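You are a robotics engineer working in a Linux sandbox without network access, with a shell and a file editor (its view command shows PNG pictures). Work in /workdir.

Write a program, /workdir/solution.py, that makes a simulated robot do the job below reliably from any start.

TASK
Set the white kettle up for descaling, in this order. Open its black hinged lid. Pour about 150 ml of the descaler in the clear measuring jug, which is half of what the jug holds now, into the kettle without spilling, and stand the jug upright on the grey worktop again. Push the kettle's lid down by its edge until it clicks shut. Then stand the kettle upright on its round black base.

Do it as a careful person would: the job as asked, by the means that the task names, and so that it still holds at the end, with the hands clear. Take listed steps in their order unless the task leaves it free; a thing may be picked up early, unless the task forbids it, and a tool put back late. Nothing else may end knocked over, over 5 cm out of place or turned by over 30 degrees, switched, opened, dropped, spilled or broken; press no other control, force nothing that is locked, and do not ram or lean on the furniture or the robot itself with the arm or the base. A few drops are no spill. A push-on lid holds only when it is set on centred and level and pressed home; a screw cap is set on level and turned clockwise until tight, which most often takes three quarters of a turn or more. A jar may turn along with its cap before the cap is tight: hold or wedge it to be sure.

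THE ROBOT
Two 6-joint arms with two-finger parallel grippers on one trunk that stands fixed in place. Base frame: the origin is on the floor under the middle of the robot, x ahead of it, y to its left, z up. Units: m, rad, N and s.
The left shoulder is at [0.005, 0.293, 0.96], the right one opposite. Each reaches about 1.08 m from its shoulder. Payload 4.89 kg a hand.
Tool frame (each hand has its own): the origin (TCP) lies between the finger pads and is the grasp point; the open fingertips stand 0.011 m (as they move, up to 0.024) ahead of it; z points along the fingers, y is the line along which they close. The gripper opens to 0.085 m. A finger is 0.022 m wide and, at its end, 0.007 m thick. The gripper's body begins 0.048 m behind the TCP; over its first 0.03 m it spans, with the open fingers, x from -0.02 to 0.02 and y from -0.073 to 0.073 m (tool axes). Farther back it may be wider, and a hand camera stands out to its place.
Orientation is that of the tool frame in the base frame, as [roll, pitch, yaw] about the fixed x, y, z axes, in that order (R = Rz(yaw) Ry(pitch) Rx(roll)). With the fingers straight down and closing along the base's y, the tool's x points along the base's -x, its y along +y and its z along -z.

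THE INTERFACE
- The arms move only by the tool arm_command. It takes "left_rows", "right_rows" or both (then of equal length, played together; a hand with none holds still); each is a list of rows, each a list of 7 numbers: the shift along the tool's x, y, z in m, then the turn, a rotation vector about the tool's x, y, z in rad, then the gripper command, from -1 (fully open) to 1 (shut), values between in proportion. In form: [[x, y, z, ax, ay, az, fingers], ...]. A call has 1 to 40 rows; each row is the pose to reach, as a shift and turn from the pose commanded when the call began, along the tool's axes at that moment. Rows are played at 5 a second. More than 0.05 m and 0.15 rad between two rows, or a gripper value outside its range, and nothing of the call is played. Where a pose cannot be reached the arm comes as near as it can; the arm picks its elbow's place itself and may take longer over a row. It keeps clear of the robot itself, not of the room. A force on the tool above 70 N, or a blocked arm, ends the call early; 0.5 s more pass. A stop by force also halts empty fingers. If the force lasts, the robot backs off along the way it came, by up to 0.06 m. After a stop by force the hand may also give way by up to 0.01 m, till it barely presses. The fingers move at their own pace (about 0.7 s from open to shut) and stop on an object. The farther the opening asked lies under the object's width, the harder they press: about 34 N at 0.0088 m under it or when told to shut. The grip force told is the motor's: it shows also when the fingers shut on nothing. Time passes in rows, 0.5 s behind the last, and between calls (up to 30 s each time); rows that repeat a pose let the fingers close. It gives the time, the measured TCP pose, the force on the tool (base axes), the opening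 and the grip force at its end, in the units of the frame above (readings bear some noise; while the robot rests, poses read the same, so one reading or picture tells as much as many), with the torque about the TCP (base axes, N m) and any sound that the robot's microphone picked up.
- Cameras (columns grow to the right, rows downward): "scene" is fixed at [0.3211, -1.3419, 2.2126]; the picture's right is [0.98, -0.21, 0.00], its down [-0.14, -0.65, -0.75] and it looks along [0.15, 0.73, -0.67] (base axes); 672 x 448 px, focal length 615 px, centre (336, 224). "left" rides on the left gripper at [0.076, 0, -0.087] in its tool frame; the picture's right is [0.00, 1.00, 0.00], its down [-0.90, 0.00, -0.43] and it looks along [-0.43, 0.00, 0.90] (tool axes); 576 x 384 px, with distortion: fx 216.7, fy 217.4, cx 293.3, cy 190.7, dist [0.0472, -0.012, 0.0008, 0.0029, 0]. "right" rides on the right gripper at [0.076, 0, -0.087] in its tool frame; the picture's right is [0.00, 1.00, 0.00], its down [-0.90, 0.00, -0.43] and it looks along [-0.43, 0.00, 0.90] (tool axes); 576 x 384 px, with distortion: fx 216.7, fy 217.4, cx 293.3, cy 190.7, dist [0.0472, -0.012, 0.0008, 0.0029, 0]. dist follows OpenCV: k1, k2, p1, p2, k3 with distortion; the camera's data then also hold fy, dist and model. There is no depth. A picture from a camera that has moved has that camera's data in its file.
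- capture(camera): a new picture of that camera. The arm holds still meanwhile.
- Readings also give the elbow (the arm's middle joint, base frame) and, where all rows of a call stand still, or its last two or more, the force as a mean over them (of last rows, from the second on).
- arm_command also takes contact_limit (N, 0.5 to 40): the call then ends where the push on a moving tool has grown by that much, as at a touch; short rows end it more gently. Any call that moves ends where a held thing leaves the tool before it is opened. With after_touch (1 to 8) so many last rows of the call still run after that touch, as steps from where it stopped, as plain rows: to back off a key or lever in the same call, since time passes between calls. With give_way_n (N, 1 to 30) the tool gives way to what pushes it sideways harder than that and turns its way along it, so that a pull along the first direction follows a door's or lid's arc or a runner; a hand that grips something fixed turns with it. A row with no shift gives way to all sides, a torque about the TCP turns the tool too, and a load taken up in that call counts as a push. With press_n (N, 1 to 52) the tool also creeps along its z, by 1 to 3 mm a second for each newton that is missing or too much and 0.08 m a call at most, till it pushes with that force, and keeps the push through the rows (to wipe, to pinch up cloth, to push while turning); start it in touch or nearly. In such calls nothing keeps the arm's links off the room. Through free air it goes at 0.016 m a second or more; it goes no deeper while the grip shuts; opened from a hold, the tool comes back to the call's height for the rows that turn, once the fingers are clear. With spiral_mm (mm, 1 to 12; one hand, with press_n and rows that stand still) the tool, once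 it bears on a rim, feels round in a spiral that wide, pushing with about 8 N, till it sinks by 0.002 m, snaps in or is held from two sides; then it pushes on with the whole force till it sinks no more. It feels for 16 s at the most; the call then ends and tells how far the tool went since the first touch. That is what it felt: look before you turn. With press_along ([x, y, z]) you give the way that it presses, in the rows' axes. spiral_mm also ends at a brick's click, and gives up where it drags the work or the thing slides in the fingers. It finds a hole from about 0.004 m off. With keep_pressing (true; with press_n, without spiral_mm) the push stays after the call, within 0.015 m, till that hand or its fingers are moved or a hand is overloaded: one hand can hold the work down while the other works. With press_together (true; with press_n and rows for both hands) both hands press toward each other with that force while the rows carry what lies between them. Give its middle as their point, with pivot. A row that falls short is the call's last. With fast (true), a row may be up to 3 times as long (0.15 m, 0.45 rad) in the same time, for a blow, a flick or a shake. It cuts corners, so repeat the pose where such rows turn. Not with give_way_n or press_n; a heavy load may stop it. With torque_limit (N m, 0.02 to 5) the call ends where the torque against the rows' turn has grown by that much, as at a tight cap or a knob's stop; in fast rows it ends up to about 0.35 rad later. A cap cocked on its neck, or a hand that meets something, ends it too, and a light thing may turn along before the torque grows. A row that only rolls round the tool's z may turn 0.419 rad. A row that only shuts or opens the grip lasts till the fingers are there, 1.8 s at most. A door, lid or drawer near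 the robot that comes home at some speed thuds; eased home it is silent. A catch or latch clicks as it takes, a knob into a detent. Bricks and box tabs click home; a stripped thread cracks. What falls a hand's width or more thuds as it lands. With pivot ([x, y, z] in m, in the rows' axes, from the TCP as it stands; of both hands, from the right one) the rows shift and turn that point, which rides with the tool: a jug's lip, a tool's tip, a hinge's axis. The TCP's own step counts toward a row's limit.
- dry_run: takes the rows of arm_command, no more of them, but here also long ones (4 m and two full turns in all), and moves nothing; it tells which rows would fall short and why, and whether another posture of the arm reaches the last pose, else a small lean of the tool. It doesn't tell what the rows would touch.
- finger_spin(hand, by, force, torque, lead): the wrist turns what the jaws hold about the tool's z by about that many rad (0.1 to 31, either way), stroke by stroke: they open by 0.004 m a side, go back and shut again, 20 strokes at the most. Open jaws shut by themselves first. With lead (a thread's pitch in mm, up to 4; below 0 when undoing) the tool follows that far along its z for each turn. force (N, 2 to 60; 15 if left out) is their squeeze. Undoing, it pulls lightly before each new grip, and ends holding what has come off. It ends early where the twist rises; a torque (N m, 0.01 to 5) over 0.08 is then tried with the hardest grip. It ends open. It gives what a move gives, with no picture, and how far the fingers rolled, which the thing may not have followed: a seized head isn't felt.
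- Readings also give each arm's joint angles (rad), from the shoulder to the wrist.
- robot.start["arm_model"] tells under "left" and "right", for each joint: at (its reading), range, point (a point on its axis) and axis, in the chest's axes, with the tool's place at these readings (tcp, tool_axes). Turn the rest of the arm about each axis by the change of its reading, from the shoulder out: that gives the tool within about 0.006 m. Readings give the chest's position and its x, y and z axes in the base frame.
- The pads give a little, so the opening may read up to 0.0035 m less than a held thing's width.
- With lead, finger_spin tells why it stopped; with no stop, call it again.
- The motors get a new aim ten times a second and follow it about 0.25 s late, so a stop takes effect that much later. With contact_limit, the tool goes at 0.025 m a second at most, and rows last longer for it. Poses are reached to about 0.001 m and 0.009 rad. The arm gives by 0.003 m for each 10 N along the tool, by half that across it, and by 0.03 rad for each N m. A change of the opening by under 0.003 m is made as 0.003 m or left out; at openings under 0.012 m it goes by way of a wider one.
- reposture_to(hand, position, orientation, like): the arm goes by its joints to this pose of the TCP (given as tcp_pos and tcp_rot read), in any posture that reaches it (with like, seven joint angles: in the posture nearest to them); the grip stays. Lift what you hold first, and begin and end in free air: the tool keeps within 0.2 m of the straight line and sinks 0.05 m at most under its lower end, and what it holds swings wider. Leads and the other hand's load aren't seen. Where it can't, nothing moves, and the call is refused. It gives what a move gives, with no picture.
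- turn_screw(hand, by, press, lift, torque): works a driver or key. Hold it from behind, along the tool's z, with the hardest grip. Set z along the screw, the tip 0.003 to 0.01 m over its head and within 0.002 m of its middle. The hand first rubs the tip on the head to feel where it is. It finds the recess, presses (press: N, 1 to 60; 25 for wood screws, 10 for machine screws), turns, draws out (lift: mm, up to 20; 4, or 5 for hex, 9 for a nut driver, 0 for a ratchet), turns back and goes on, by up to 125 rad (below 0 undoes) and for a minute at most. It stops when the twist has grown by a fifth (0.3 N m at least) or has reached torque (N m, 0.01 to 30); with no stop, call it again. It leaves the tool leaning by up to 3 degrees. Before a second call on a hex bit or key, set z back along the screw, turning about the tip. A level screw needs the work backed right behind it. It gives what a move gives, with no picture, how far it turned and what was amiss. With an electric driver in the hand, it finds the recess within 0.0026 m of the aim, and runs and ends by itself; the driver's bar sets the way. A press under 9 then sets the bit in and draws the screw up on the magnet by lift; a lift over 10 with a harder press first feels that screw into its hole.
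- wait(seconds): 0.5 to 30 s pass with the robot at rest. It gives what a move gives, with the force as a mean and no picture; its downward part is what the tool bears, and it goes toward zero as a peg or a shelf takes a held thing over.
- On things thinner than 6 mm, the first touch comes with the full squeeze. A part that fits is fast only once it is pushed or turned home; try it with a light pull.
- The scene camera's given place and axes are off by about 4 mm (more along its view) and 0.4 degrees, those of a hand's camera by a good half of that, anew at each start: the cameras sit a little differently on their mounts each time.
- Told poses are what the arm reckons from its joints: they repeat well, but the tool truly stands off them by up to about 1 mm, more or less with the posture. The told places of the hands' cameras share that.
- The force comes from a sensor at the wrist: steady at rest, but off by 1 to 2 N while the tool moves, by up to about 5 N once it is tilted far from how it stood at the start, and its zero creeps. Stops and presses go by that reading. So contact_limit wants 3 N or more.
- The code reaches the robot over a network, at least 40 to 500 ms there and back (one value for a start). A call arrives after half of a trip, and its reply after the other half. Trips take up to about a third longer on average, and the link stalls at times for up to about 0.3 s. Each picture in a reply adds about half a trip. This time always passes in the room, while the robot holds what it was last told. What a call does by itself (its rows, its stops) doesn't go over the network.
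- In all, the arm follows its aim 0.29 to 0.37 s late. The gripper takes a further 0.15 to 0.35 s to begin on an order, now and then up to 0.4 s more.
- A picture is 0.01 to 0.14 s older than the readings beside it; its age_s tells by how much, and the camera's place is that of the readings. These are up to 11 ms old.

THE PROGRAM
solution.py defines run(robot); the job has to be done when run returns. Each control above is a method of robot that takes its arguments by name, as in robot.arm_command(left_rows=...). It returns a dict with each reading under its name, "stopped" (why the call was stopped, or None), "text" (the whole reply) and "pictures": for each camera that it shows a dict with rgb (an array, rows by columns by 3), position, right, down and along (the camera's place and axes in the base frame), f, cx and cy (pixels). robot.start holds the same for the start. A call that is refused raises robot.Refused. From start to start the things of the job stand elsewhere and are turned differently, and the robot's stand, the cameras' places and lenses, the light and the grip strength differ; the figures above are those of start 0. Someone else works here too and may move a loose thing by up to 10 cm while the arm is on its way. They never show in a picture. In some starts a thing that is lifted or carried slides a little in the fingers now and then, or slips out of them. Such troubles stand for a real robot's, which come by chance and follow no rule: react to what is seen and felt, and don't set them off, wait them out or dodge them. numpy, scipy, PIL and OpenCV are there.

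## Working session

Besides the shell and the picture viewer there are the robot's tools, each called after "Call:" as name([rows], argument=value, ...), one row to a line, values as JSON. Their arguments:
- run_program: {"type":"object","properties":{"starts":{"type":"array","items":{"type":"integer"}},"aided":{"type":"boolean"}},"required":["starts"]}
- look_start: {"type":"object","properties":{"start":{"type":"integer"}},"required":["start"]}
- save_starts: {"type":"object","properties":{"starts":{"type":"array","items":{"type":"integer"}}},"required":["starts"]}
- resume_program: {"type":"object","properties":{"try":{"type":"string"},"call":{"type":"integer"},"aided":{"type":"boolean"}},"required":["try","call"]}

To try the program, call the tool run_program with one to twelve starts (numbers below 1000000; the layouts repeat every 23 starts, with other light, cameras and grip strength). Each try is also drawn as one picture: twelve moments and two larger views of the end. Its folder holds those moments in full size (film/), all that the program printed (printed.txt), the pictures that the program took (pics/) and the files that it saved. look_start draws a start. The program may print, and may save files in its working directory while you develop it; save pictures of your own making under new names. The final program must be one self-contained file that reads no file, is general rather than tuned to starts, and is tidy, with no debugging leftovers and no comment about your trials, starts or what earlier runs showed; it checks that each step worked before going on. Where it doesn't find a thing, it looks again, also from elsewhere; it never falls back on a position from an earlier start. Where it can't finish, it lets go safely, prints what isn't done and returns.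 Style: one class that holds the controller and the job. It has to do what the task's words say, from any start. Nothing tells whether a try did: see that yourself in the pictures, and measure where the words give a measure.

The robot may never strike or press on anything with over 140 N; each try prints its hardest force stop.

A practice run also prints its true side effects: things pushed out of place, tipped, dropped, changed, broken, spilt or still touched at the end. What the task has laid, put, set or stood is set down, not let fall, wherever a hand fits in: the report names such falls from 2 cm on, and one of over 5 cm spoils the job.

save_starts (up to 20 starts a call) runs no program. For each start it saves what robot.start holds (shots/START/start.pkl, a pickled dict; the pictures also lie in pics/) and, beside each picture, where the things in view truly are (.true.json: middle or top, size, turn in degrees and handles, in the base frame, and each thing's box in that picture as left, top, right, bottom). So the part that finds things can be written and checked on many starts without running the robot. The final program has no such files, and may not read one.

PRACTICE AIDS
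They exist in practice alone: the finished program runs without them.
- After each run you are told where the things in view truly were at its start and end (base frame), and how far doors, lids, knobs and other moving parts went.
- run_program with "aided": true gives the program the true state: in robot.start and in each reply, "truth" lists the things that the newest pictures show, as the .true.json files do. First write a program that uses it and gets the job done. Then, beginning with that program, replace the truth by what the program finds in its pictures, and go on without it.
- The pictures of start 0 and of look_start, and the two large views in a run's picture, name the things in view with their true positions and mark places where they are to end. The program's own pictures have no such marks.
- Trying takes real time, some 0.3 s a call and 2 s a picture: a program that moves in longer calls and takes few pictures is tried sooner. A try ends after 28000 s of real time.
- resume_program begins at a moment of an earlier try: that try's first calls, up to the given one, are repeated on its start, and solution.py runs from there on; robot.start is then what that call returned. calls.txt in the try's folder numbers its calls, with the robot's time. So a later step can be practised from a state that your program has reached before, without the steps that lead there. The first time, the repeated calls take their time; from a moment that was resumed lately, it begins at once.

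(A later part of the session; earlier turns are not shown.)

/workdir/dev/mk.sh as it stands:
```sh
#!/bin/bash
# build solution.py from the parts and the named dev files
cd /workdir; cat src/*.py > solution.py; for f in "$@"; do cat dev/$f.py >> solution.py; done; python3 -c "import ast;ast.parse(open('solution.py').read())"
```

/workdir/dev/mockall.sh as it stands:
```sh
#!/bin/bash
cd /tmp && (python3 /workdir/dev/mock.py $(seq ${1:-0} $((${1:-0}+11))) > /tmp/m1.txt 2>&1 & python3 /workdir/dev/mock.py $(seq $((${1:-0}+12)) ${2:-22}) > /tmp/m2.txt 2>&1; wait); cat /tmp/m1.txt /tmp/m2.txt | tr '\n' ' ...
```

```bash
cd /workdir; cat src/e_vision.py
```

```text
    # ---- Seeing: a thing is found by laying its outline on the edges in the pictures ----

    def snap(self, hand):
        """A view: a hand camera's picture with its edges, in which what lies behind the other arm is not free."""
        view = self.prepare(self.note(self.robot.capture(camera=hand))["pictures"][hand], self.gap(hand))
        return self.screen({**view, "camera": view["camera"] @ self.mount[hand]}, OTHER[hand])

    def screen(self, view, hand):
        """Shortens the view's free depths to the balls that cover an arm."""
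        _, centres, radii = self.arm_balls(hand, self.joints(hand)[None], self.gap(hand))
        centres = moved(inv(view["camera"]), centres[0])
        for u, v, depth, radius in zip(*self.pixels(view, centres), centres[:, 2], radii):
            if depth > 0.1:
                disc = cv2.circle(np.zeros(view["free"].shape, np.uint8), (int(u), int(v)), int(view["f"] * radius / depth), 1, -1)
                view["free"][disc > 0] = np.minimum(view["free"][disc > 0], depth)
        return view

    def find_mount(self, hand, picture):
        """How a camera sits off its told place, going by the open fingers in its picture."""
        view, tool = self.prepare(picture, FULL_GAP), self.tool(hand)
        view["free"][3:-3, 3:-3] = 1
        seen = self.fit([view], "gripper", FINGERS, tool, CAMERA, (3, 2.5, 3.5, 0.15, 0.15, 0.15), 800)
        return inv(view["camera"]) @ tool @ inv(seen) @ view["camera"]

    @staticmethod
    def edges(image, noise):
        """Maps of edge strength (up to about 200) for 24 directions, measured against the noise and the strongest edge nearby."""
        u, v = np.meshgrid(*[np.arange(-10, 11)] * 2)
        slopes = []
        for angle in np.arange(12) * 15 * DEG:
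            across, along = u * np.cos(angle) + v * np.sin(angle), v * np.cos(angle) - u * np.sin(angle)
            kernel = across * np.exp(-across ** 2 / 2 - along ** 2 / 32)
            slopes.append(cv2.filter2D(image, -1, kernel / np.sum(kernel * across)))
        slopes = np.array(slopes + [-slope for slope in slopes])
        shares = slopes / np.hypot(cv2.GaussianBlur(cv2.dilate(slopes.max(0), np.ones((3, 3))), (0, 0), 1), noise)
        return (200 * np.clip(shares, 0, 1.1) ** 2).astype(np.uint8)

    def prepare(self, picture, gap):
        """Adds the picture's edges, sharp and widened, and a map of the depths to which the sight is free."""
        grey = picture["rgb"].astype(np.float32) @ np.float32([0.5, 0.3, 0.2])
        sharp = self.edges(grey, 0.8 + 0.02 * cv2.GaussianBlur(grey, (0, 0), 3))
        wide = np.array([cv2.GaussianBlur(cv2.dilate(layer, np.ones((5, 5))), (0, 0), 1.2) for layer in sharp])
        rows, columns = np.indices(grey.shape)
        aside = np.abs(columns - picture["cx"]) - 950 * gap
        free = 9.0 * (rows < np.interp(aside, [-12, -10, 28, 60, 220], [325, 205, 205, 250, 325]))
        free[:3] = free[:, :3] = free[:, -3:] = 0
        camera = pose(picture["position"], np.transpose([picture[axis] for axis in ("right", "down", "along")]))
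        return {**picture, "camera": camera, "free": free, "sharp": sharp, "wide": wide}

    @staticmethod
    def pixels(view, points):
        """Columns and rows of points given in the camera's frame."""
        k1, k2, p1, p2, _ = view["dist"]
        x, y = (points[..., k] / np.maximum(points[..., 2], 1e-3) for k in (0, 1))
        square = np.minimum(x * x + y * y, 3)
        gain = 1 + square * (k1 + k2 * square)
        return (view["cx"] + view["f"] * (x * gain + 2 * p1 * x * y + p2 * (square + 2 * x * x)),
                view["cy"] + view["fy"] * (y * gain + 2 * p2 * x * y + p1 * (square + 2 * y * y)))

    def trace(self, view, name, outline, places):
        """Where an outline's edges fall in a view for each of the poses: column, row, direction (0 to 24) and weight."""
        middle, tangent, outward, normal = np.split(outline[:, :12], 4, axis=1)
        wide, thick, side, _, facing, taper, weight = outline[:, 12:].T
        seen_from = inv(view["camera"]) @ places
        eyes = inv(seen_from)[:, :3, 3]
        a, b, c = (eyes @ axis.T - dot(middle, axis) for axis in (outward / wide[:, None], normal / thick[:, None], tangent))
        size = np.hypot(a, b)
        cosine = (1 + taper * c) / size
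        side = np.where(side == 0, -np.sign(b), side)
        sine = side * np.sqrt(np.maximum(1 - cosine ** 2, 0))
        offsets = (((a * cosine - b * sine) * wide / size)[..., None] * outward
                   + ((b * cosine + a * sine) * thick / size)[..., None] * normal)
        points = moved(seen_from, middle + offsets)
        u, v = self.pixels(view, points)
        u2, v2 = self.pixels(view, moved(seen_from, middle + offsets + 0.001 * (tangent + taper[:, None] * offsets)))
        inside = (points[..., 2] > 0.02) & (np.abs(cosine) < 0.98) & ((facing == 0) | (a > 0))
        inside &= points[..., 2] < map_coordinates(view["free"], [v, u], order=0)
        kettle = places if name == "kettle" else self.where("kettle")
        if kettle is not None:
            local = inv(kettle) @ places
            inside &= ~self.behind_kettle(moved(local, eyes[:, None]), moved(local, middle + offsets))
        length = np.minimum(np.hypot(u2 - u, v2 - v) * points[..., 2] / (0.001 * view["f"]), 1)
        direction = np.arctan2(side * (u - u2), side * (v2 - v)) / (15 * DEG) % 24
        return u, v, direction, weight * inside * length

    def match(self, views, name, outline, places, layer):
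        """For each of the poses, the summed strength of the edges under the outline, and how much of it shows."""
        strength = shown = 0
        for view in views:
            u, v, direction, weight = self.trace(view, name, outline, places)
            seen = weight > 0
            either = seen & (outline[:, 15] == 0)
            edges = np.zeros((2, *u.shape))
            for k, which in enumerate((seen, either)):
                at = [direction[which] + 12 * k, v[which], u[which]]
                edges[k, which] = map_coordinates(view[layer], at, float, order=1, mode="grid-wrap") / 200
            strength, shown = strength + dot(edges.max(0), weight), shown + weight.sum(1)
        return strength, shown

    def evidence(self, views, name, outline, places, layer):
        """The strength beyond what chance gives."""
        strength, shown = self.match(views, name, outline, places, layer)
        return strength - CHANCE[layer] * shown

    def fit(self, views, name, outline, place, pivot, spread, first=300):
        """The pose near place, shifted and turned about the pivot by about spread, at which the outline lies best."""
        def poses(steps):
            result = np.tile(np.eye(4), (len(steps), 1, 1))
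            result[:, :3, :3] = Rotation.from_rotvec(steps[:, 3:] * spread[3:] * DEG).as_matrix()
            result[:, :3, 3] = steps[:, :3] * spread[:3] / 1000 + pivot - result[:, :3, :3] @ pivot
            return place @ result

        random, mean, scatter, spread = np.random.default_rng(0), np.zeros(6), np.eye(6), np.array(spread, float)
        for count, layer in [(first, "wide")] + [(100, "wide")] * 4 + [(100, "sharp")] * 10:
            steps = random.multivariate_normal(mean, scatter, count)
            scores = self.evidence(views, name, outline, poses(steps), layer) - 0.3 * dot(steps, steps)
            better = steps[np.argsort(-scores)[:16]]
            shares = unit(np.arange(16.0, 0, -1) ** 0.75) ** 2
            scatter = 0.35 * scatter + 0.65 * (better - mean).T * shares @ (better - mean)
            mean = shares @ better
        return poses(mean[None])[0]

    def outline(self, name):
        if name == "kettle":
            return np.vstack([ROUND_PARTS[name], RIMS[name][(RIMS[name][:, 0] < -0.04) | (self.lid > 0)], HANDLES[name], LID[self.lid]])
        return ROUND_PARTS[name] if name == "base" else np.vstack([ROUND_PARTS[name], RIMS[name], HANDLES[name]])

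    def likeness(self, views, name, outline, place):
        """The mean strength of the edges under an outline, and how much of it shows."""
        strength, shown = self.match(views, name, outline, place[None], "sharp")
        return strength[0] / max(shown[0], 1), shown[0]

    def found(self, views, name, outline, place, least):
        likeness, shown = self.likeness(views, name, outline, place)
        return likeness * min(shown / least, 1) > FOUND[name]

    def peaks(self, views, name, outline, xs, ys, count):
        """The spots on the worktop at which the outline lies best."""
        spots = np.tile(standing(0, 0, 0), (len(xs), len(ys), 1, 1))
        spots[..., 0, 3], spots[..., 1, 3] = xs[:, None], ys
        scores = np.array([self.evidence(views, name, outline, row, "wide") for row in spots])
        tops = scores == maximum_filter(scores, 5)
        return spots[tops][np.argsort(-scores[tops])[:count]]

    def find_corner(self, views):
        """Finds the worktop's near right corner."""
        edges = np.vstack(WORKTOP_EDGES)
        spot = self.peaks(views, "worktop", edges, np.arange(0.25, 0.52, 0.007), np.arange(-0.5, -0.14, 0.007), 1)[0]
        spot = self.fit(views, "worktop", edges, spot, 0.2 * (X + Y), (4, 4, 1, 0.1, 0.1, 0.3), 100)
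        if all(self.found(views, "worktop", edge, spot, 20) for edge in WORKTOP_EDGES):
            self.corner = tuple(spot[:2, 3])
        return self.corner

    def search(self, name, views):
        """Looks for a thing all over the worktop, and for the kettle on its base too."""
        xs, ys = (start + np.arange(0.02, 0.62, 0.008) for start in self.corner)
        rough = np.vstack([ROUND_PARTS[name], RIMS[name][RIMS[name][:, 0] > -0.04]]) if name in RIMS else ROUND_PARTS[name]
        spots = list(self.peaks(views, name, rough[::2], xs, ys, 6))
        if name == "kettle" and "base" in self.place:
            spots.append(pose(BASE_SEAT * Z) @ self.place["base"])
        options = []
        for lid in LID if name == "kettle" else [self.lid]:
            with self.supposing(lid=lid):
                outline, guesses = self.outline(name), np.array(spots)[:, None] @ TURNS
                scores = np.array([self.evidence(views, name, outline, guess, "wide") for guess in guesses])
                for k in np.argsort(-scores.max(1))[:3]:
                    guess = guesses[k, scores[k].argmax()]
                    place = self.fit(views, name, outline, guess, 0.1 * Z, self.freedom(name, guess), 150)
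                    if self.found(views, name, outline, place, 60):
                        options.append((self.evidence(views, name, outline, place[None], "sharp")[0], place))
        if options:
            self.place[name] = self.settled(self.best(options)[1])
        return bool(options)

    def overlaps(self, name, place):
        """Whether the kettle at this place overlaps its base, or the base at this place the kettle."""
        other = self.where({"kettle": "base", "base": "kettle"}.get(name))
        return other is not None and apart(place, other)[0] < 0.165

    def freedom(self, name, place):
        """How far a standing thing may be off the given pose; the kettle may lean on its base, or push it."""
        return OVERLAP_SPREAD[name] if self.overlaps(name, place) else STANDING_SPREAD

    @staticmethod
    def settled(place):
        """The upright pose on the worktop, or on the base, that is meant by this one, unless it clearly leans."""
        middle = moved(place, 0.1 * Z[None])[0]
        height = BASE_SEAT * (place[2, 3] > WORKTOP_Z + BASE_SEAT / 2)
        return place if tilt_of(place) > 2 * DEG else standing(*middle[:2], yaw_of(place), height)

    def refit(self, name, views):
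        """Looks for a thing, standing or held, near where it should be, and tells whether it is there."""
        hand = next((hand for hand, (held, _) in self.load.items() if held == name), None)
        outline, places = self.outline(name), [self.where(name)]
        pivot, spread = (inv(self.load[hand][1])[:3, 3], HELD_SPREAD[name]) if hand else (0.1 * Z, self.freedom(name, places[0]))
        for scale, tries in (0.35, 100), (1, 1000), (0.8, 300):
            places.append(self.fit(views, name, outline, places[-1], pivot, scale * np.array(spread), tries))
        place = places[self.evidence(views, name, outline, np.array(places), "sharp").argmax()]
        if name == "jug" and not hand:
            spin = TURNS[self.evidence(views, name, outline, place @ TURNS, "wide").argmax()]
            if abs(yaw_of(spin)) > 15 * DEG:
                place = self.fit(views, name, outline, place @ spin, pivot, spread)
        likeness, shown = self.likeness(views, name, outline, place)
        if likeness < STILL_THERE[name] + 1 / np.sqrt(max(shown, 1)):
            return False
        if hand:
            self.load[hand] = name, inv(self.aim[hand]) @ place
        else:
            self.place[name] = self.settled(place)
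        return True

    def confirm(self, name, views, least=0):
        """It is trouble if a thing isn't where it should be, unless less than least of its outline would show there."""
        if self.likeness(views, name, self.outline(name), self.where(name))[1] >= least and not self.refit(name, views):
            if name not in [held for held, _ in self.load.values()]:
                self.search(name, views)
            raise Trouble(f"the {name} isn't where it was")

    def check_lid(self, views):
        """Sees whether the lid stands open; in doubt it is as it was."""
        with self.supposing(lid=LID_OPEN):
            likeness, shown = self.likeness(views, "kettle", LID[LID_OPEN], self.where("kettle"))
        if shown > 18:
            self.lid = LID_OPEN * (likeness > (0.17 if self.lid else 0.26))

    def level_evidence(self, view, jug):
        """How well the edge of the liquid's darker, greener surface shows in a view of the jug, for each of the AMOUNTS."""
        up, levels = jug[2, :3], np.linspace(-0.05, 0.1, 76)
        outward = loop(1, 0, 60)
        red, green, _ = cv2.split(np.log(view["rgb"].astype(np.float32) + 15))
        views = [view, {**view, "sharp": self.edges(cv2.GaussianBlur(100 * (red - green), (0, 0), 0.8), 0.5)}]
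        scores = []
        for level in np.interp(AMOUNTS, [self.volume(tilt_of(jug), level) + 1e-3 * level for level in levels], levels):
            heights = (level * up[2] - JUG_INSIDE * outward @ up) / (up[2] + JUG_FLARE * outward @ up)
            edge = outward * (JUG_INSIDE + JUG_FLARE * heights[:, None]) + np.outer(heights, Z)
            outline = stroke(edge, up, dark=True, weight=heights[1:] > JUG_FLOOR + 0.004)
            scores.append(self.evidence(views, "jug", outline, jug[None], "sharp")[0])
        return np.array(scores)
```

```bash
cd /workdir; cat src/f_job.py
```

```text
    # ---- Looking ----

    def survey(self):
        """Looks over the worktop from one place after another until everything not in a hand is found."""
        hands = [hand for hand in HANDS if hand not in self.load]
        names = [name for name in ("base", "kettle", "jug") if name not in [held for held, _ in self.load.values()]]
        views = []
        for count, (x, y, bearing) in enumerate([(0.52, -0.1, -140), (0.5, 0.14, 140), (0.7, -0.08, -110),
                                                 (0.6, 0.05, 100), (0.5, -0.05, 180), (0.62, 0.1, -160)], 1):
            hand = hands[0] if bearing < 0 else hands[-1]
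            try:
                views.append(self.look([hand], np.array([x, y, 1.0]), (bearing + np.array([0, 30, -30, 60, -60])) * DEG,
                                       (65, 78) if count < 3 else (52, 65, 78), (0.42, 0.47)))
            except Trouble as trouble:
                print("Skipping a view:", trouble)
            if len(views) >= 3 and (self.corner or self.find_corner(views)) and all(self.search(name, views) for name in names):
                return self.check_lid(views)
        raise Trouble("not everything is to be seen")

    def inspect(self, name):
        """Looks at a standing thing from above and aside, best with the nearer hand, and confirms its place."""
        place = self.place[name]
        hands = sorted(HANDS, key=lambda hand: apart(self.aim[hand], place)[0])
        bearings = yaw_of(place) + np.array([110, -110, 80, -80, 140, -140, 180, 40, -40]) * DEG
        height, elevations, distances = {"kettle": (0.17, (58, 72), (0.27, 0.33)), "jug": (0.06, (55, 70), (0.27, 0.33))}[name]
        target, sights = place[:3, 3] + height * Z, moved(place, ring(0.055, 0.05, 6)) if name == "jug" else ()
        views = [self.look(hands, target, bearings, elevations, distances, sights)]
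        self.confirm(name, views)
        if name == "kettle":
            self.check_lid(views)

    def watch(self, hand, tools, target, bearings, elevations, sights):
        """Brings the free hand's camera to bear on the target, if there is room clear of where the working hand will go."""
        self.reserved = {hand: self.inverse(hand, np.asarray(tools))}
        choices = self.viewpoints([OTHER[hand]], target, bearings, elevations, (0.32, 0.4, 0.48, 0.56), sights)
        self.reserved = {}
        self.go_to_view(choices)

    # ---- Handling ----

    def reach_for(self, hand, name, way, gap):
        """Goes to the first pose of way(), confirms the thing's place from there, and feels along the rest."""
        self.park(OTHER[hand])
        self.travel(hand, way()[0], gap)
        self.confirm(name, [self.snap(hand)])
        self.travel(hand, way()[0], gap)
        if self.follow(hand, way(), 0.016, touch=6):
            raise Trouble(f"the hand met something on its way to the {name}")

    def take(self, hand, name, grip, gap, widths):
        """Grips a standing thing; the opening must then lie within widths."""
        self.reach_for(hand, name, lambda: [self.place[name] @ grip @ BACK, self.place[name] @ grip], gap)
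        self.jaws(hand, 0)
        if not widths[0] < self.gap(hand) < widths[1]:
            raise Trouble(f"the grip on the {name} isn't right")

    def let_go(self, hand, gap):
        """Opens the fingers and draws the hand back along them, opening wider where it catches."""
        self.load.pop(hand, None)
        behind = self.aim[hand] @ BACK
        for wider in 0, 0.007, 0.014:
            self.jaws(hand, gap + wider)
            if not self.follow(hand, [behind], 0.016, touch=6):
                return
        raise Trouble("the hand caught on something as it drew back")

    def carry(self, hand, places, step=0.025, angle=0.1, touch=None):
        """Moves the held thing through these poses of its own."""
        return self.follow(hand, np.asarray(places) @ inv(self.load[hand][1]), step, angle, touch)

    def set_down(self, hand, place):
        """Lowers the held thing on to the place till it is borne, and lets go."""
        name = self.load[hand][0]
        self.carry(hand, [pose(np.clip(self.where(name)[2, 3] - place[2, 3], 0, 0.025) * Z) @ place], 0.015)
        if not self.carry(hand, [pose(-0.025 * Z) @ place], 0.004, touch=8 if name == "kettle" else 4):
            raise Trouble(f"the {name} isn't borne by anything")
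        self.place[name] = place
        self.let_go(hand, min(self.gap(hand) + (0.014 if name == "kettle" else 0.02), 0.07))

    def make_easy(self, *steps):
        """Slides or turns the kettle where the steps, given as (plan, lid angle), are awkward as it stands."""
        _, path = self.plan_shift(steps)
        if path is not None:
            hand, grip = self.need(self.plan_sliding(path), "slide the kettle")
            self.take(hand, "kettle", grip, 0.05, (0.012, 0.034))
            self.follow(hand, self.place["kettle"] @ inv(path[0]) @ path @ grip, 0.008, 0.06)
            self.place["kettle"] = self.aim[hand] @ inv(grip)
            self.let_go(hand, 0.05)
            self.inspect("kettle")

    def put_jug_back(self, hand):
        """Stands the held jug where it stood, or else as near to there as there is room."""
        self.upright(hand)
        plan = self.plan_return(hand)
        if plan[0] < 0.5:
            self.park(OTHER[hand])
            plan = self.plan_return(hand)
        path, goal = self.need(plan, "put the jug back")
        for leg in path[:9], path[9:]:
            self.carry(hand, leg)
            self.refit("jug", [self.snap(hand)])
        self.set_down(hand, goal)

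    def recover(self):
        """Sets down whatever is held, and frees the hands."""
        for hand in HANDS:
            if hand in self.load and self.gap(hand) < 0.012:
                del self.load[hand]
        for hand, (name, _) in list(self.load.items()):
            if name == "jug":
                self.put_jug_back(hand)
            else:
                self.park(OTHER[hand])
                _, (above, height) = self.plan_kettle_rest(hand)
                self.carry(hand, [above], 0.015)
                self.set_down(hand, at_height(above, height))
        for hand in HANDS:
            if self.clearance(hand, self.joints(hand)[None], gap=FULL_GAP, alone=True)[0] < 0.015:
                self.let_go(hand, min(max(self.gap(hand) + 0.022, 0.05), 0.07))

    # ---- Pouring ----

    @staticmethod
    def volume(tilt, level):
        """Millilitres in the jug at a tilt, where the liquid's surface crosses the jug's axis at this level."""
        heights = np.linspace(JUG_FLOOR, JUG_LIP[2], 284)
        radii = JUG_INSIDE + JUG_FLARE * heights
        cut = np.clip((level - heights) / (radii * np.tan(max(tilt, 0.01))), -1, 1)
        return 1e6 * np.trapezoid(radii ** 2 * (np.arccos(-cut) + cut * np.sqrt(1 - cut ** 2)), heights)

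    def kept(self, tilt):
        """Millilitres that the jug keeps at a tilt, while the rest runs out."""
        return self.volume(tilt, JUG_LIP[2] - JUG_WEIR * np.tan(tilt))

    def tip(self, hand, side, tilt):
        now = tilt_of(self.where("jug"))
        tilts = np.linspace(now, tilt, 2 + int(abs(tilt - now) / 0.08))[1:]
        self.carry(hand, [self.pouring(side, angle) for angle in tilts], 0.03, 0.13)

    def upright(self, hand):
        """Tips the held jug back and away from the kettle."""
        if tilt_of(self.where("jug")) > 15 * DEG:
            self.tip(hand, yaw_of(self.where("jug")), 0.0)

    def check_hold(self, hand):
        """Sees how the jug sits in the hand, averaging out small changes; a long slide is trouble. Gives the view."""
        view, before = self.snap(hand), self.load[hand][1]
        self.confirm("jug", [view])
        if apart(before, self.load[hand][1])[0] < 0.006:
            self.load[hand] = "jug", halfway(before, self.load[hand][1])
        if inv(self.load[hand][1])[2, 3] > JUG_GRIP[2] + 0.012:
            raise Trouble("the jug is sliding out of the fingers")
        return view

    def check_kettle(self, hand):
        """Sees with the free hand that the kettle still stands where it did, with its lid open."""
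        views = [self.snap(OTHER[hand])]
        self.confirm("kettle", views, 18)
        self.check_lid(views)
        if not self.lid:
            raise Trouble("the lid fell shut")

    def gauge(self, hand, side, expected, doubt):
        """Millilitres in the held jug, read off the edge of its surface at tilts too small to pour."""
        scores = -((AMOUNTS - expected) / doubt) ** 2
        for count, tilt in enumerate((44, 41, 38, 35), 1):
            self.tip(hand, side, tilt * DEG)
            self.pause(0.5)
            scores += self.level_evidence(self.check_hold(hand), self.where("jug"))
            amount = AMOUNTS[scores.argmax()]
            if count > 1 and scores.max() > scores[np.abs(AMOUNTS - amount) > 16].max() + 6:
                break
        return amount

    def meter(self, hand, side):
        """Pours a little less than the measure, reads what is left, and tops up.

        The measure lies between the 150 ml and the half fill asked for, where they differ.
        """
        self.left = self.gauge(hand, side, self.left, 120)
        self.full = self.full or self.left
        goal, error, tilts = self.full - np.sqrt(MEASURE * self.full / 2), 0.0, np.linspace(76, 30, 47) * DEG
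        for spare in (10, 0, 0, 0):
            if self.left < goal + 9:
                return
            self.check_kettle(hand)
            tilt = np.interp(goal + spare - error, [self.kept(tilt) for tilt in tilts], tilts)
            for seconds in 2, 4:
                self.tip(hand, side, tilt)
                self.pause(seconds)
                self.check_hold(hand)
            expected = self.kept(tilt_of(self.where("jug")))
            self.left = self.gauge(hand, side, min(expected + error, self.left), 30)
            error += 0.7 * (self.left - expected - error)
        if self.left > goal + 15:
            raise Trouble("too little runs out of the jug")

    # ---- The job ----

    def open_lid(self):
        if self.lid:
            return
        self.make_easy((self.plan_opening, 0), (self.plan_shutting, LID_OPEN), (self.plan_pouring, LID_OPEN), (self.plan_carrying, 0))
        hand, grip = self.need(self.plan_opening(), "open the lid")
        self.take(hand, "kettle", grip, 0.05, (0.014, 0.032))
        self.follow(hand, self.knob_poses(grip)[1], 0.02, 0.08)
        self.lid = LID_OPEN
        self.let_go(hand, 0.05)
        self.inspect("kettle")
        if not self.lid:
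            raise Trouble("the lid didn't stay open")

    def pour(self):
        if not self.poured:
            self.open_lid()
            self.inspect("jug")
            self.make_easy((self.plan_pouring, LID_OPEN))
            hand, grip = self.need(self.plan_pouring(), "pour")
            self.take(hand, "jug", grip, 0.07, (0.04, 0.058))
            self.load[hand] = "jug", inv(grip)
            self.check_hold(hand)
            kettle, start = self.place["kettle"], JUG_LIFT @ self.place["jug"]
            side = self.need(self.plan_pouring_side(hand, grip, start), "pour")
            path = self.need(self.plan_jug_carry(hand, grip, start, self.pouring(side, 0)), "carry the jug")

            sweep = np.array([self.place["jug"], *path[::2], *[self.pouring(side, tilt * DEG) for tilt in (20, 40, 60, 74)]])
            bearings = side + np.array([90, -90, 120, -120, 60, -60, 150, -150, 180]) * DEG
            self.watch(hand, sweep @ grip, kettle[:3, 3] + 0.17 * Z, bearings, (35, 48, 22, 60), moved(kettle, ring(0.06, 0.2, 8)))
            for leg in [pose(0.025 * Z) @ self.place["jug"]], path[:9], path[9:]:
                self.check_kettle(hand)
                self.carry(hand, leg)
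                self.check_hold(hand)
            self.meter(hand, side)
            self.poured = True
            self.put_jug_back(hand)
        self.inspect("jug")
        print(f"Poured {self.full - self.left:.0f} ml of {self.full:.0f} ml.")

    def shut_lid(self):
        if not self.lid:
            return
        self.make_easy((self.plan_shutting, LID_OPEN))
        hand, flip, lean = self.need(self.plan_shutting(), "shut the lid")
        self.reach_for(hand, "kettle", lambda: self.push_poses(flip, lean)[0][:-1], 0.04)
        _, arc, press, rise = self.push_poses(flip, lean)
        self.heard = ""
        self.follow(hand, arc, 0.012)
        pressed = self.follow(hand, press, touch=8)
        self.lid = 0.0
        self.follow(hand, rise)
        self.inspect("kettle")
        if self.lid or not (pressed or "click" in self.heard):
            raise Trouble("the lid didn't shut")

    def follow_kettle(self, hand):
        """Confirms the kettle in both hands' pictures, and tells whether the base shows there too."""
        views = [self.snap(side) for side in (OTHER[hand], hand)]
        self.confirm("kettle", views)
        if self.overlaps("kettle", self.where("kettle")):
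            return self.refit("base", views)
        self.confirm("base", views, 18)
        return True

    def seated(self):
        return level_distance(self.place["kettle"], self.place["base"]) < 0.01 and tilt_of(self.place["kettle"]) < 4.5 * DEG

    def seat_kettle(self):
        self.shut_lid()
        if self.seated():
            return
        self.make_easy((self.plan_carrying, 0))
        hand, grip = self.need(self.plan_carrying(), "carry the kettle")
        self.take(hand, "kettle", grip, 0.052, (0.022, 0.046))
        self.load[hand] = "kettle", inv(grip)
        start, base = self.place["kettle"], self.place["base"]
        way = self.need(self.plan_kettle_way(hand, grip, start), "carry the kettle")
        stops = self.kettle_stops(start, *way)
        sights = moved(base, np.vstack([ring(0.088, 0.02, 8), ring(0.06, 0.12, 3), ring(0.06, 0.24, 3)]))
        bearings = -SIDE[hand] * np.array([110, 90, 130, 150, 170, 190, 70]) * DEG
        sweep = [*(through(stops, 0.07, 0.4) @ grip), stops[-1] @ grip @ BACK]
        self.watch(hand, sweep, base[:3, 3] + [-0.05, 0, 0.11], bearings, (32, 45, 58), sights)
        self.carry(hand, stops[:1], 0.008)
        touches = 0
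        for count in range(10):
            self.follow_kettle(hand)
            leg = [self.need(self.plan_kettle_move(hand, stop), "carry the kettle on")
                   for stop in self.kettle_stops(start, *way)[min(count, len(stops) - 1):count + 2]]
            distance, twist = apart(self.where("kettle"), leg[-1])
            touches += self.carry(hand, leg, *((0.01, 0.05, 25) if count else (0.02, 0.08)))
            if touches > 2 or np.hypot(*self.force(hand)[:2]) > 25:
                raise Trouble("something holds the kettle back")
            if len(leg) == 1 and max(distance / 0.005, twist / (3 * DEG)) < count / 2 - 1:
                break
        self.set_down(hand, at_height(leg[-1], BASE_SEAT))
        if not (self.follow_kettle(hand) and self.seated()):
            raise Trouble("the kettle isn't seen to sit on its base")

    def insist(self, step):
        """Tries a step, and after any trouble frees the hands, looks afresh and tries again."""
        for attempt in range(5):
            try:
                if attempt:
                    self.recover()
                if attempt or not self.place:
                    self.survey()
                step()
                return True
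            except (Trouble, self.robot.Refused) as trouble:
                print(f"Trouble at {self.readings['time']:.0f} s: {trouble}.")
        return False

    def run(self):
        steps = [("opening the lid", self.open_lid), ("pouring the descaler", self.pour),
                 ("shutting the lid", self.shut_lid), ("standing the kettle on its base", self.seat_kettle)]
        while steps and self.insist(steps[0][1]):
            steps.pop(0)
        for action in [self.recover] * bool(steps) + [lambda: self.park("right"), lambda: self.park("left")]:
            with contextlib.suppress(Trouble, self.robot.Refused):
                action()
        print("Not done: " + ", ".join(name for name, _ in steps) + "." if steps else "Done.")


def run(robot):
    KettleJob(robot).run()
```

```bash
cd /workdir; dev/mk.sh aid; time dev/mockall.sh 2>&1 | tail -40; dev/mk.sh; wc solution.py; awk 'length>130' solution.py | wc -l; python3 -m pyflakes solution.py 2>&1 | head
```

```text
0: slide4 W P W Done.   sim 215 calls 87 cpu 7.0 
1: W P W Done.   sim 189 calls 77 cpu 3.6 
2: slide4 W P W Done.   sim 222 calls 88 cpu 5.3 
3: slide4 Nroute2.0 route3.2 W Nroute0.3 route2.1 P W Done.   sim 223 calls 89 cpu 8.7 
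4: slide4 W P W Done.   sim 210 calls 87 cpu 7.5 
5: W P W Done.   sim 188 calls 78 cpu 3.1 
6: slide4 W P W Done.   sim 207 calls 84 cpu 3.7 
7: slide4 W P W Done.   sim 206 calls 84 cpu 13.8 
8: slide4 W P W Done.   sim 201 calls 85 cpu 8.5 
9: slide4 W P W Done.   sim 210 calls 85 cpu 23.1 
10: slide4 W P W Done.   sim 205 calls 84 cpu 20.8 
11: slide4 W P W Done.   sim 215 calls 86 cpu 15.2 
12: slide4 W P W Done.   sim 204 calls 85 cpu 5.5 
13: slide4 W P W Done.   sim 210 calls 84 cpu 5.9 
14: slide4 W Nroute2.1 route3.0 P W Done.   sim 217 calls 86 cpu 7.2 
15: slide4 W P W Done.   sim 210 calls 85 cpu 3.5 
16: slide4 W P W Done.   sim 219 calls 87 cpu 7.9 
17: slide4 W P W Done.   sim 196 calls 82 cpu 3.2 
18: slide4 W P W Done.   sim 203 calls 84 cpu 2.8 
19: W P W Done.   sim 188 calls 77 cpu 3.1 
20: slide4 W P W Done.   sim 211 calls 86 cpu 3.9 
21: W P W Done.   sim 175 calls 75 cpu 2.9 
22: slide4 W P W Done.   sim 210 calls 84 cpu 14.3 
 1411  9283 76130 solution.py
7
python3.13: No module named pyflakes
real	2m0.920s
user	3m0.455s
sys	0m0.217s
```

Call:
run_program(starts=[1002,1003,1004,1005,1006,1007,1008,1009,1010,1011,1012,1013])

```text
start 1002: the program ran to its end; ended at 306 s after 140 calls; force stops 0; side effects: none; picture: runs/050_start1002/film.png
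truly, at the start (base frame, m): kettle lid middle [0.436, -0.038, 1.109], turned to -0.0 degrees (shut 0.0, open 82.0); measuring jug middle [0.431, 0.192, 0.982], turned -23.0 degrees; kettle middle [0.464, -0.039, 1.008], turned -1.0 degrees; sink unit worktop top [0.649, -0.025, 0.91], turned -90.0 degrees; kettle base top [0.85, -0.078, 0.927], turned 11.0 degrees; kettle switch middle [0.487, -0.136, 0.932], turned to -0.0 degrees (shut 0.0, open 14.0)
truly, at the end (base frame, m): kettle lid middle [0.865, -0.038, 1.128], turned to -0.0 degrees (shut 0.0, open 82.0); measuring jug middle [0.431, 0.192, 0.982], turned -25.0 degrees; kettle middle [0.883, -0.064, 1.028], turned -60.0 degrees; sink unit worktop top [0.649, -0.025, 0.91], turned -90.0 degrees
truly, parts that move: kettle lid turns from 0 (shut) to 82 (open) degrees: -0 at the start, -0 to 82 on the way, -0 at the end; kettle switch turns from 0 (shut) to 14 (open) degrees: -0 at the start, -0 to -0 on the way, 0 at the end; top sink unit drawer slides from 0 (shut) to 475 (open) mm: 0 at the start, 0 to 0 on the way, 0 at the end; tap spout turns from 0 (shut) to 60 (open) degrees: 0 at the start, 0 to 0 on the way, 0 at the end; top left spares cabinet drawer slides from 0 (shut) to 117 (open) mm: 0 at the start, 0 to 0 on the way, 0 at the end; middle left spares cabinet drawer slides from 0 (shut) to 117 (open) mm: 0 at the start, 0 to 0 on the way, 0 at the end; bottom left spares cabinet drawer slides from 0 (shut) to 117 (open) mm: 0 at the start, 0 to 0 on the way, 0 at the end; top middle spares cabinet drawer slides from 0 (shut) to 117 (open) mm: 0 at the start, 0 to 0 on the way, 0 at the end
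Poured 154 ml of 302 ml.
Done.

start 1003: the program ran to its end; ended at 327 s after 137 calls; force stops 0; side effects: none; picture: runs/050_start1003/film.png
truly, at the start (base frame, m): kettle lid middle [0.455, -0.091, 1.109], turned to -0.0 degrees (shut 0.0, open 82.0); measuring jug middle [0.462, 0.15, 0.982], turned -147.0 degrees; kettle middle [0.436, -0.111, 1.008], turned -133.0 degrees; sink unit worktop top [0.649, -0.025, 0.91], turned -90.0 degrees; kettle base top [0.756, -0.182, 0.927], turned -175.0 degrees
truly, at the end (base frame, m): kettle lid middle [0.756, -0.182, 1.125], turned to -0.0 degrees (shut 0.0, open 82.0); measuring jug middle [0.462, 0.15, 0.982], turned -147.0 degrees; kettle middle [0.728, -0.184, 1.024], turned -175.0 degrees; sink unit worktop top [0.649, -0.025, 0.91], turned -90.0 degrees
truly, parts that move: kettle lid turns from 0 (shut) to 82 (open) degrees: -0 at the start, -0 to 82 on the way, -0 at the end; kettle switch turns from 0 (shut) to 14 (open) degrees: -0 at the start, -0 to -0 on the way, 0 at the end; top sink unit drawer slides from 0 (shut) to 475 (open) mm: 0 at the start, 0 to 0 on the way, 0 at the end; tap spout turns from 0 (shut) to 60 (open) degrees: 0 at the start, 0 to 0 on the way, 0 at the end; second sink unit drawer slides from 0 (shut) to 475 (open) mm: 0 at the start, 0 to 0 on the way, 0 at the end; top middle spares cabinet drawer slides from 0 (shut) to 117 (open) mm: 0 at the start, 0 to 0 on the way, 0 at the end; tap lever turns from 0 (shut) to 40 (open) degrees: -0 at the start, -0 to -0 on the way, -0 at the end
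Poured 154 ml of 298 ml.
Done.

start 1004: the program ran to its end; ended at 321 s after 135 calls; force stops 0; side effects: none; picture: runs/050_start1004/film.png
truly, at the start (base frame, m): kettle lid middle [0.562, -0.172, 1.109], turned to -0.0 degrees (shut 0.0, open 82.0); measuring jug middle [0.537, 0.07, 0.982], turned -72.0 degrees; kettle middle [0.551, -0.198, 1.008], turned -113.0 degrees; sink unit worktop top [0.699, -0.025, 0.91], turned -90.0 degrees; kettle base top [0.792, -0.112, 0.927], turned 175.0 degrees; kettle switch middle [0.452, -0.182, 0.932], turned to -0.0 degrees (shut 0.0, open 14.0)
truly, at the end (base frame, m): kettle lid middle [0.794, -0.11, 1.125], turned to -0.0 degrees (shut 0.0, open 82.0); measuring jug middle [0.538, 0.07, 0.982], turned -71.0 degrees; kettle middle [0.811, -0.133, 1.024], turned -54.0 degrees; sink unit worktop top [0.699, -0.025, 0.91], turned -90.0 degrees
truly, parts that move: kettle lid turns from 0 (shut) to 82 (open) degrees: -0 at the start, -0 to 82 on the way, -0 at the end; kettle switch turns from 0 (shut) to 14 (open) degrees: -0 at the start, -0 to -0 on the way, 0 at the end; top sink unit drawer slides from 0 (shut) to 475 (open) mm: 0 at the start, 0 to 0 on the way, 0 at the end; top left spares cabinet drawer slides from 0 (shut) to 117 (open) mm: 0 at the start, 0 to 0 on the way, 0 at the end; second sink unit drawer slides from 0 (shut) to 475 (open) mm: 0 at the start, 0 to 0 on the way, 0 at the end; middle left spares cabinet drawer slides from 0 (shut) to 117 (open) mm: 0 at the start, 0 to 0 on the way, 0 at the end; bottom left spares cabinet drawer slides from 0 (shut) to 117 (open) mm: 0 at the start, 0 to 0 on the way, 0 at the end; top middle spares cabinet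 drawer slides from 0 (shut) to 117 (open) mm: 0 at the start, 0 to 0 on the way, 0 at the end
Poured 154 ml of 308 ml.
Done.

start 1005: the program ran to its end; ended at 452 s after 194 calls; force stops 0; side effects: none; picture: runs/050_start1005/film.png
truly, at the start (base frame, m): kettle lid middle [0.535, -0.199, 1.109], turned to -0.0 degrees (shut 0.0, open 82.0); measuring jug middle [0.525, 0.055, 0.982], turned -86.0 degrees; kettle middle [0.532, -0.171, 1.008], turned 98.0 degrees; sink unit worktop top [0.699, -0.075, 0.91], turned -90.0 degrees; kettle base top [0.876, -0.1, 0.927], turned -2.0 degrees
truly, at the end (base frame, m): kettle lid middle [0.908, -0.057, 1.129], turned to -0.0 degrees (shut 0.0, open 82.0); measuring jug middle [0.524, 0.055, 0.982], turned -85.0 degrees; kettle middle [0.925, -0.086, 1.029], turned -63.0 degrees; sink unit worktop top [0.699, -0.075, 0.91], turned -90.0 degrees
truly, parts that move: kettle lid turns from 0 (shut) to 82 (open) degrees: -0 at the start, -0 to 82 on the way, -0 at the end; kettle switch turns from 0 (shut) to 14 (open) degrees: -0 at the start, -0 to -0 on the way, 0 at the end; top sink unit drawer slides from 0 (shut) to 475 (open) mm: 0 at the start, 0 to 0 on the way, 0 at the end; second sink unit drawer slides from 0 (shut) to 475 (open) mm: 0 at the start, 0 to 0 on the way, 0 at the end; tap spout turns from 0 (shut) to 60 (open) degrees: 0 at the start, 0 to 0 on the way, 0 at the end; top left spares cabinet drawer slides from 0 (shut) to 117 (open) mm: 0 at the start, 0 to 0 on the way, 0 at the end; middle left spares cabinet drawer slides from 0 (shut) to 117 (open) mm: 0 at the start, 0 to 0 on the way, 0 at the end; bottom left spares cabinet drawer slides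 from 0 (shut) to 117 (open) mm: 0 at the start, 0 to 0 on the way, 0 at the end
Poured 152 ml of 300 ml.
Trouble at 329 s: something holds the kettle back.
Done.

start 1006: the program ran to its end; ended at 326 s after 133 calls; force stops 0; side effects: none; picture: runs/050_start1006/film.png
truly, at the start (base frame, m): kettle lid middle [0.516, -0.194, 1.109], turned to -0.0 degrees (shut 0.0, open 82.0); measuring jug middle [0.581, 0.094, 0.982], turned 86.0 degrees; kettle middle [0.503, -0.169, 1.008], turned 118.0 degrees; sink unit worktop top [0.699, -0.025, 0.91], turned -90.0 degrees; kettle base top [0.777, -0.078, 0.927], turned -90.0 degrees
truly, at the end (base frame, m): kettle lid middle [0.778, -0.074, 1.125], turned to -0.0 degrees (shut 0.0, open 82.0); measuring jug middle [0.582, 0.094, 0.982], turned 85.0 degrees; kettle middle [0.751, -0.065, 1.024], turned 162.0 degrees; sink unit worktop top [0.699, -0.025, 0.91], turned -90.0 degrees
truly, parts that move: kettle lid turns from 0 (shut) to 82 (open) degrees: -0 at the start, -0 to 82 on the way, -0 at the end; kettle switch turns from 0 (shut) to 14 (open) degrees: -0 at the start, -0 to -0 on the way, 0 at the end; top sink unit drawer slides from 0 (shut) to 475 (open) mm: 0 at the start, 0 to 0 on the way, 0 at the end; second sink unit drawer slides from 0 (shut) to 475 (open) mm: 0 at the start, 0 to 0 on the way, 0 at the end; top left spares cabinet drawer slides from 0 (shut) to 117 (open) mm: 0 at the start, 0 to 0 on the way, 0 at the end; middle left spares cabinet drawer slides from 0 (shut) to 117 (open) mm: 0 at the start, 0 to 0 on the way, 0 at the end
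Poured 150 ml of 302 ml.
Done.

start 1007: the program ran to its end; ended at 337 s after 151 calls; force stops 0; side effects: none; picture: runs/050_start1007/film.png
truly, at the start (base frame, m): kettle lid middle [0.559, -0.183, 1.109], turned to -0.0 degrees (shut 0.0, open 82.0); measuring jug middle [0.472, 0.177, 0.982], turned 142.0 degrees; kettle middle [0.587, -0.185, 1.008], turned -4.0 degrees; sink unit worktop top [0.699, 0.025, 0.91], turned -90.0 degrees; kettle base top [0.815, -0.014, 0.927], turned -93.0 degrees
truly, at the end (base frame, m): kettle lid middle [0.815, -0.012, 1.125], turned to -0.0 degrees (shut 0.0, open 82.0); measuring jug middle [0.472, 0.177, 0.982], turned 142.0 degrees; kettle middle [0.835, -0.031, 1.024], turned -42.0 degrees; sink unit worktop top [0.699, 0.025, 0.91], turned -90.0 degrees
truly, parts that move: kettle lid turns from 0 (shut) to 82 (open) degrees: -0 at the start, -0 to 82 on the way, -0 at the end; kettle switch turns from 0 (shut) to 14 (open) degrees: -0 at the start, -0 to -0 on the way, 0 at the end; top sink unit drawer slides from 0 (shut) to 475 (open) mm: 0 at the start, 0 to 0 on the way, 0 at the end; top left spares cabinet drawer slides from 0 (shut) to 117 (open) mm: 0 at the start, 0 to 0 on the way, 0 at the end; middle left spares cabinet drawer slides from 0 (shut) to 117 (open) mm: 0 at the start, 0 to 0 on the way, 0 at the end; top middle spares cabinet drawer slides from 0 (shut) to 117 (open) mm: 0 at the start, 0 to 0 on the way, 0 at the end; top right spares cabinet drawer slides from 0 (shut) to 117 (open) mm: 0 at the start, 0 to 0 on the way, 0 at the end
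Poured 154 ml of 300 ml.
Done.

start 1008: the program ran to its end; ended at 297 s after 123 calls; force stops 0; side effects: none; picture: runs/050_start1008/film.png
truly, at the start (base frame, m): kettle lid middle [0.478, -0.213, 1.109], turned to -0.0 degrees (shut 0.0, open 82.0); measuring jug middle [0.479, 0.042, 0.982], turned 56.0 degrees; kettle middle [0.463, -0.237, 1.008], turned -121.0 degrees; sink unit worktop top [0.649, -0.075, 0.91], turned -90.0 degrees; kettle base top [0.817, -0.23, 0.927], turned 137.0 degrees; kettle switch middle [0.368, -0.208, 0.932], turned to -0.0 degrees (shut 0.0, open 14.0)
truly, at the end (base frame, m): kettle lid middle [0.818, -0.227, 1.125], turned to -0.0 degrees (shut 0.0, open 82.0); measuring jug middle [0.479, 0.041, 0.982], turned 56.0 degrees; kettle middle [0.792, -0.216, 1.024], turned 159.0 degrees; sink unit worktop top [0.649, -0.075, 0.91], turned -90.0 degrees
truly, parts that move: kettle lid turns from 0 (shut) to 82 (open) degrees: -0 at the start, -0 to 82 on the way, -0 at the end; kettle switch turns from 0 (shut) to 14 (open) degrees: -0 at the start, -0 to -0 on the way, 0 at the end; top sink unit drawer slides from 0 (shut) to 475 (open) mm: 0 at the start, 0 to 0 on the way, 0 at the end; second sink unit drawer slides from 0 (shut) to 475 (open) mm: 0 at the start, 0 to 0 on the way, 0 at the end; top left spares cabinet drawer slides from 0 (shut) to 117 (open) mm: 0 at the start, 0 to 0 on the way, 0 at the end; middle left spares cabinet drawer slides from 0 (shut) to 117 (open) mm: 0 at the start, 0 to 0 on the way, 0 at the end; bottom left spares cabinet drawer slides from 0 (shut) to 117 (open) mm: 0 at the start, 0 to 0 on the way, 0 at the end; tap spout turns from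 0 (shut) to 60 (open) degrees: 0 at the start, 0 to 0 on the way, 0 at the end
Poured 154 ml of 298 ml.
Done.

start 1009: the program ran to its end; ended at 293 s after 135 calls; force stops 0; side effects: none; picture: runs/050_start1009/film.png
truly, at the start (base frame, m): kettle lid middle [0.523, -0.054, 1.109], turned to -0.0 degrees (shut 0.0, open 82.0); measuring jug middle [0.496, 0.203, 0.982], turned -96.0 degrees; kettle middle [0.527, -0.081, 1.008], turned -81.0 degrees; sink unit worktop top [0.649, 0.025, 0.91], turned -90.0 degrees; kettle base top [0.809, -0.048, 0.927], turned 153.0 degrees; kettle switch middle [0.435, -0.12, 0.932], turned to -0.0 degrees (shut 0.0, open 14.0)
truly, at the end (base frame, m): kettle lid middle [0.81, -0.052, 1.125], turned to -0.0 degrees (shut 0.0, open 82.0); measuring jug middle [0.495, 0.204, 0.982], turned -98.0 degrees; kettle middle [0.803, -0.079, 1.024], turned -103.0 degrees; sink unit worktop top [0.649, 0.025, 0.91], turned -90.0 degrees
truly, parts that move: kettle lid turns from 0 (shut) to 82 (open) degrees: -0 at the start, -0 to 82 on the way, -0 at the end; kettle switch turns from 0 (shut) to 14 (open) degrees: -0 at the start, -0 to -0 on the way, 0 at the end; top sink unit drawer slides from 0 (shut) to 475 (open) mm: 0 at the start, 0 to 0 on the way, 0 at the end; top left spares cabinet drawer slides from 0 (shut) to 117 (open) mm: 0 at the start, 0 to 0 on the way, 0 at the end; second sink unit drawer slides from 0 (shut) to 475 (open) mm: 0 at the start, 0 to 0 on the way, 0 at the end; tap spout turns from 0 (shut) to 60 (open) degrees: 0 at the start, 0 to 0 on the way, 0 at the end; tap lever turns from 0 (shut) to 40 (open) degrees: -0 at the start, -0 to -0 on the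 way, -0 at the end; middle left spares cabinet drawer slides from 0 (shut) to 117 (open) mm: 0 at the start, 0 to 0 on the way, 0 at the end
Poured 158 ml of 304 ml.
Done.

start 1010: the program ran to its end; ended at 449 s after 161 calls; force stops 0; side effects: none; picture: runs/050_start1010/film.png
truly, at the start (base frame, m): kettle lid middle [0.497, -0.11, 1.109], turned to -0.0 degrees (shut 0.0, open 82.0); measuring jug middle [0.41, 0.114, 0.982], turned 93.0 degrees; kettle middle [0.516, -0.13, 1.008], turned -45.0 degrees; sink unit worktop top [0.649, -0.075, 0.91], turned -90.0 degrees; kettle base top [0.831, -0.221, 0.927], turned 130.0 degrees; kettle switch middle [0.465, -0.216, 0.932], turned to -0.0 degrees (shut 0.0, open 14.0)
truly, at the end (base frame, m): kettle lid middle [0.528, -0.139, 1.165], turned to 75.5 degrees (shut 0.0, open 82.0); measuring jug middle [0.413, 0.105, 0.982], turned 92.0 degrees; kettle middle [0.517, -0.128, 1.008], turned -47.0 degrees; sink unit worktop top [0.649, -0.075, 0.91], turned -90.0 degrees; kettle base top [0.831, -0.221, 0.927], turned 130.0 degrees
truly, parts that move: kettle lid turns from 0 (shut) to 82 (open) degrees: -0 at the start, -0 to 75.5 on the way, 75.5 at the end; kettle switch turns from 0 (shut) to 14 (open) degrees: -0 at the start, -0 to -0 on the way, 0 at the end; top sink unit drawer slides from 0 (shut) to 475 (open) mm: 0 at the start, 0 to 0 on the way, 0 at the end
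Trouble at 60 s: the lid didn't stay open.
Trouble at 115 s: the lid fell shut.
Trouble at 192 s: the lid fell shut.
Trouble at 267 s: the lid fell shut.
Trouble at 340 s: the lid fell shut.
Trouble at 416 s: the lid fell shut.
Not done: pouring the descaler, shutting the lid, standing the kettle on its base.

start 1011: the program ran to its end; ended at 363 s after 167 calls; force stops 0; side effects: none; picture: runs/050_start1011/film.png
truly, at the start (base frame, m): kettle lid middle [0.529, -0.117, 1.109], turned to -0.0 degrees (shut 0.0, open 82.0); measuring jug middle [0.534, 0.263, 0.982], turned 151.0 degrees; kettle middle [0.543, -0.092, 1.008], turned 62.0 degrees; sink unit worktop top [0.699, 0.025, 0.91], turned -90.0 degrees; kettle base top [0.79, -0.005, 0.927], turned 178.0 degrees
truly, at the end (base frame, m): kettle lid middle [0.79, -0.006, 1.125], turned to -0.0 degrees (shut 0.0, open 82.0); measuring jug middle [0.537, 0.262, 0.982], turned 150.0 degrees; kettle middle [0.812, -0.023, 1.024], turned -36.0 degrees; sink unit worktop top [0.699, 0.025, 0.91], turned -90.0 degrees
truly, parts that move: kettle lid turns from 0 (shut) to 82 (open) degrees: -0 at the start, -0 to 82 on the way, -0 at the end; kettle switch turns from 0 (shut) to 14 (open) degrees: -0 at the start, -0 to -0 on the way, 0 at the end; top sink unit drawer slides from 0 (shut) to 475 (open) mm: 0 at the start, 0 to 0 on the way, 0 at the end; top left spares cabinet drawer slides from 0 (shut) to 117 (open) mm: 0 at the start, 0 to 0 on the way, 0 at the end; tap spout turns from 0 (shut) to 60 (open) degrees: 0 at the start, 0 to 0 on the way, 0 at the end; middle left spares cabinet drawer slides from 0 (shut) to 117 (open) mm: 0 at the start,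 0 to 0 on the way, 0 at the end; top middle spares cabinet drawer slides from 0 (shut) to 117 (open) mm: 0 at the start, 0 to 0 on the way, 0 at the end; middle middle spares cabinet drawer slides from 0 (shut) to 117 (open) mm: 0 at the start, 0 to 0 on the way, 0 at the end
Trouble at 118 s: the jug is sliding out of the fingers.
Poured 150 ml of 300 ml.
Done.

start 1012: the program ran to its end; ended at 332 s after 138 calls; force stops 0; side effects: none; picture: runs/050_start1012/film.png
truly, at the start (base frame, m): kettle lid middle [0.527, -0.05, 1.109], turned to -0.0 degrees (shut 0.0, open 82.0); measuring jug middle [0.464, 0.215, 0.982], turned 87.0 degrees; kettle middle [0.535, -0.077, 1.008], turned -73.0 degrees; sink unit worktop top [0.649, -0.025, 0.91], turned -90.0 degrees; kettle base top [0.818, -0.075, 0.927], turned -155.0 degrees; kettle switch middle [0.45, -0.128, 0.932], turned to -0.0 degrees (shut 0.0, open 14.0)
truly, at the end (base frame, m): kettle lid middle [0.818, -0.078, 1.125], turned to -0.0 degrees (shut 0.0, open 82.0); measuring jug middle [0.474, 0.21, 0.982], turned 36.0 degrees; kettle middle [0.815, -0.106, 1.024], turned -94.0 degrees; sink unit worktop top [0.649, -0.025, 0.91], turned -90.0 degrees
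truly, parts that move: kettle lid turns from 0 (shut) to 82 (open) degrees: -0 at the start, -0 to 82 on the way, -0 at the end; kettle switch turns from 0 (shut) to 14 (open) degrees: -0 at the start, -0 to -0 on the way, 0 at the end; tap spout turns from 0 (shut) to 60 (open) degrees: 0 at the start, 0 to 0 on the way, 0 at the end; top sink unit drawer slides from 0 (shut) to 475 (open) mm: 0 at the start, 0 to 0 on the way, 0 at the end; tap lever turns from 0 (shut) to 40 (open) degrees: -0 at the start, -0 to -0 on the way, -0 at the end; second sink unit drawer slides from 0 (shut) to 475 (open) mm: 0 at the start, 0 to 0 on the way, 0 at the end; top left spares cabinet drawer slides from 0 (shut) to 117 (open) mm: 0 at the start, 0 to 0 on the way, 0 at the end; middle left spares cabinet drawer slides from 0 (shut) to 117 (open) mm: 0 at the start, 0 to 0 on the way, 0 at the end
Poured 154 ml of 298 ml.
Done.

start 1013: the program ran to its end; ended at 320 s after 125 calls; force stops 0; side effects: none; picture: runs/050_start1013/film.png
truly, at the start (base frame, m): kettle lid middle [0.431, -0.151, 1.109], turned to -0.0 degrees (shut 0.0, open 82.0); measuring jug middle [0.41, 0.133, 0.982], turned -71.0 degrees; kettle middle [0.457, -0.162, 1.008], turned -22.0 degrees; sink unit worktop top [0.649, -0.075, 0.91], turned -90.0 degrees; kettle base top [0.734, -0.204, 0.927], turned -100.0 degrees
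truly, at the end (base frame, m): kettle lid middle [0.737, -0.202, 1.125], turned to -0.0 degrees (shut 0.0, open 82.0); measuring jug middle [0.41, 0.134, 0.982], turned -70.0 degrees; kettle middle [0.749, -0.228, 1.024], turned -63.0 degrees; sink unit worktop top [0.649, -0.075, 0.91], turned -90.0 degrees
truly, parts that move: kettle lid turns from 0 (shut) to 82 (open) degrees: -0 at the start, -0 to 81.8 on the way, -0 at the end; kettle switch turns from 0 (shut) to 14 (open) degrees: -0 at the start, -0 to -0 on the way, 0 at the end; top sink unit drawer slides from 0 (shut) to 475 (open) mm: 0 at the start, 0 to 0 on the way, 0 at the end; tap spout turns from 0 (shut) to 60 (open) degrees: 0 at the start, 0 to 0 on the way, 0 at the end; top left spares cabinet drawer slides from 0 (shut) to 117 (open) mm: 0 at the start, 0 to 0 on the way, 0 at the end; middle left spares cabinet drawer slides from 0 (shut) to 117 (open) mm: 0 at the start, 0 to 0 on the way, 0 at the end; bottom left spares cabinet drawer slides from 0 (shut) to 117 (open) mm: 0 at the start, 0 to 0 on the way, 0 at the end; top middle spares cabinet drawer slides from 0 (shut) to 117 (open) mm: 0 at the start, 0 to 0 on the way, 0 at the end
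Poured 154 ml of 304 ml.
Done.
```

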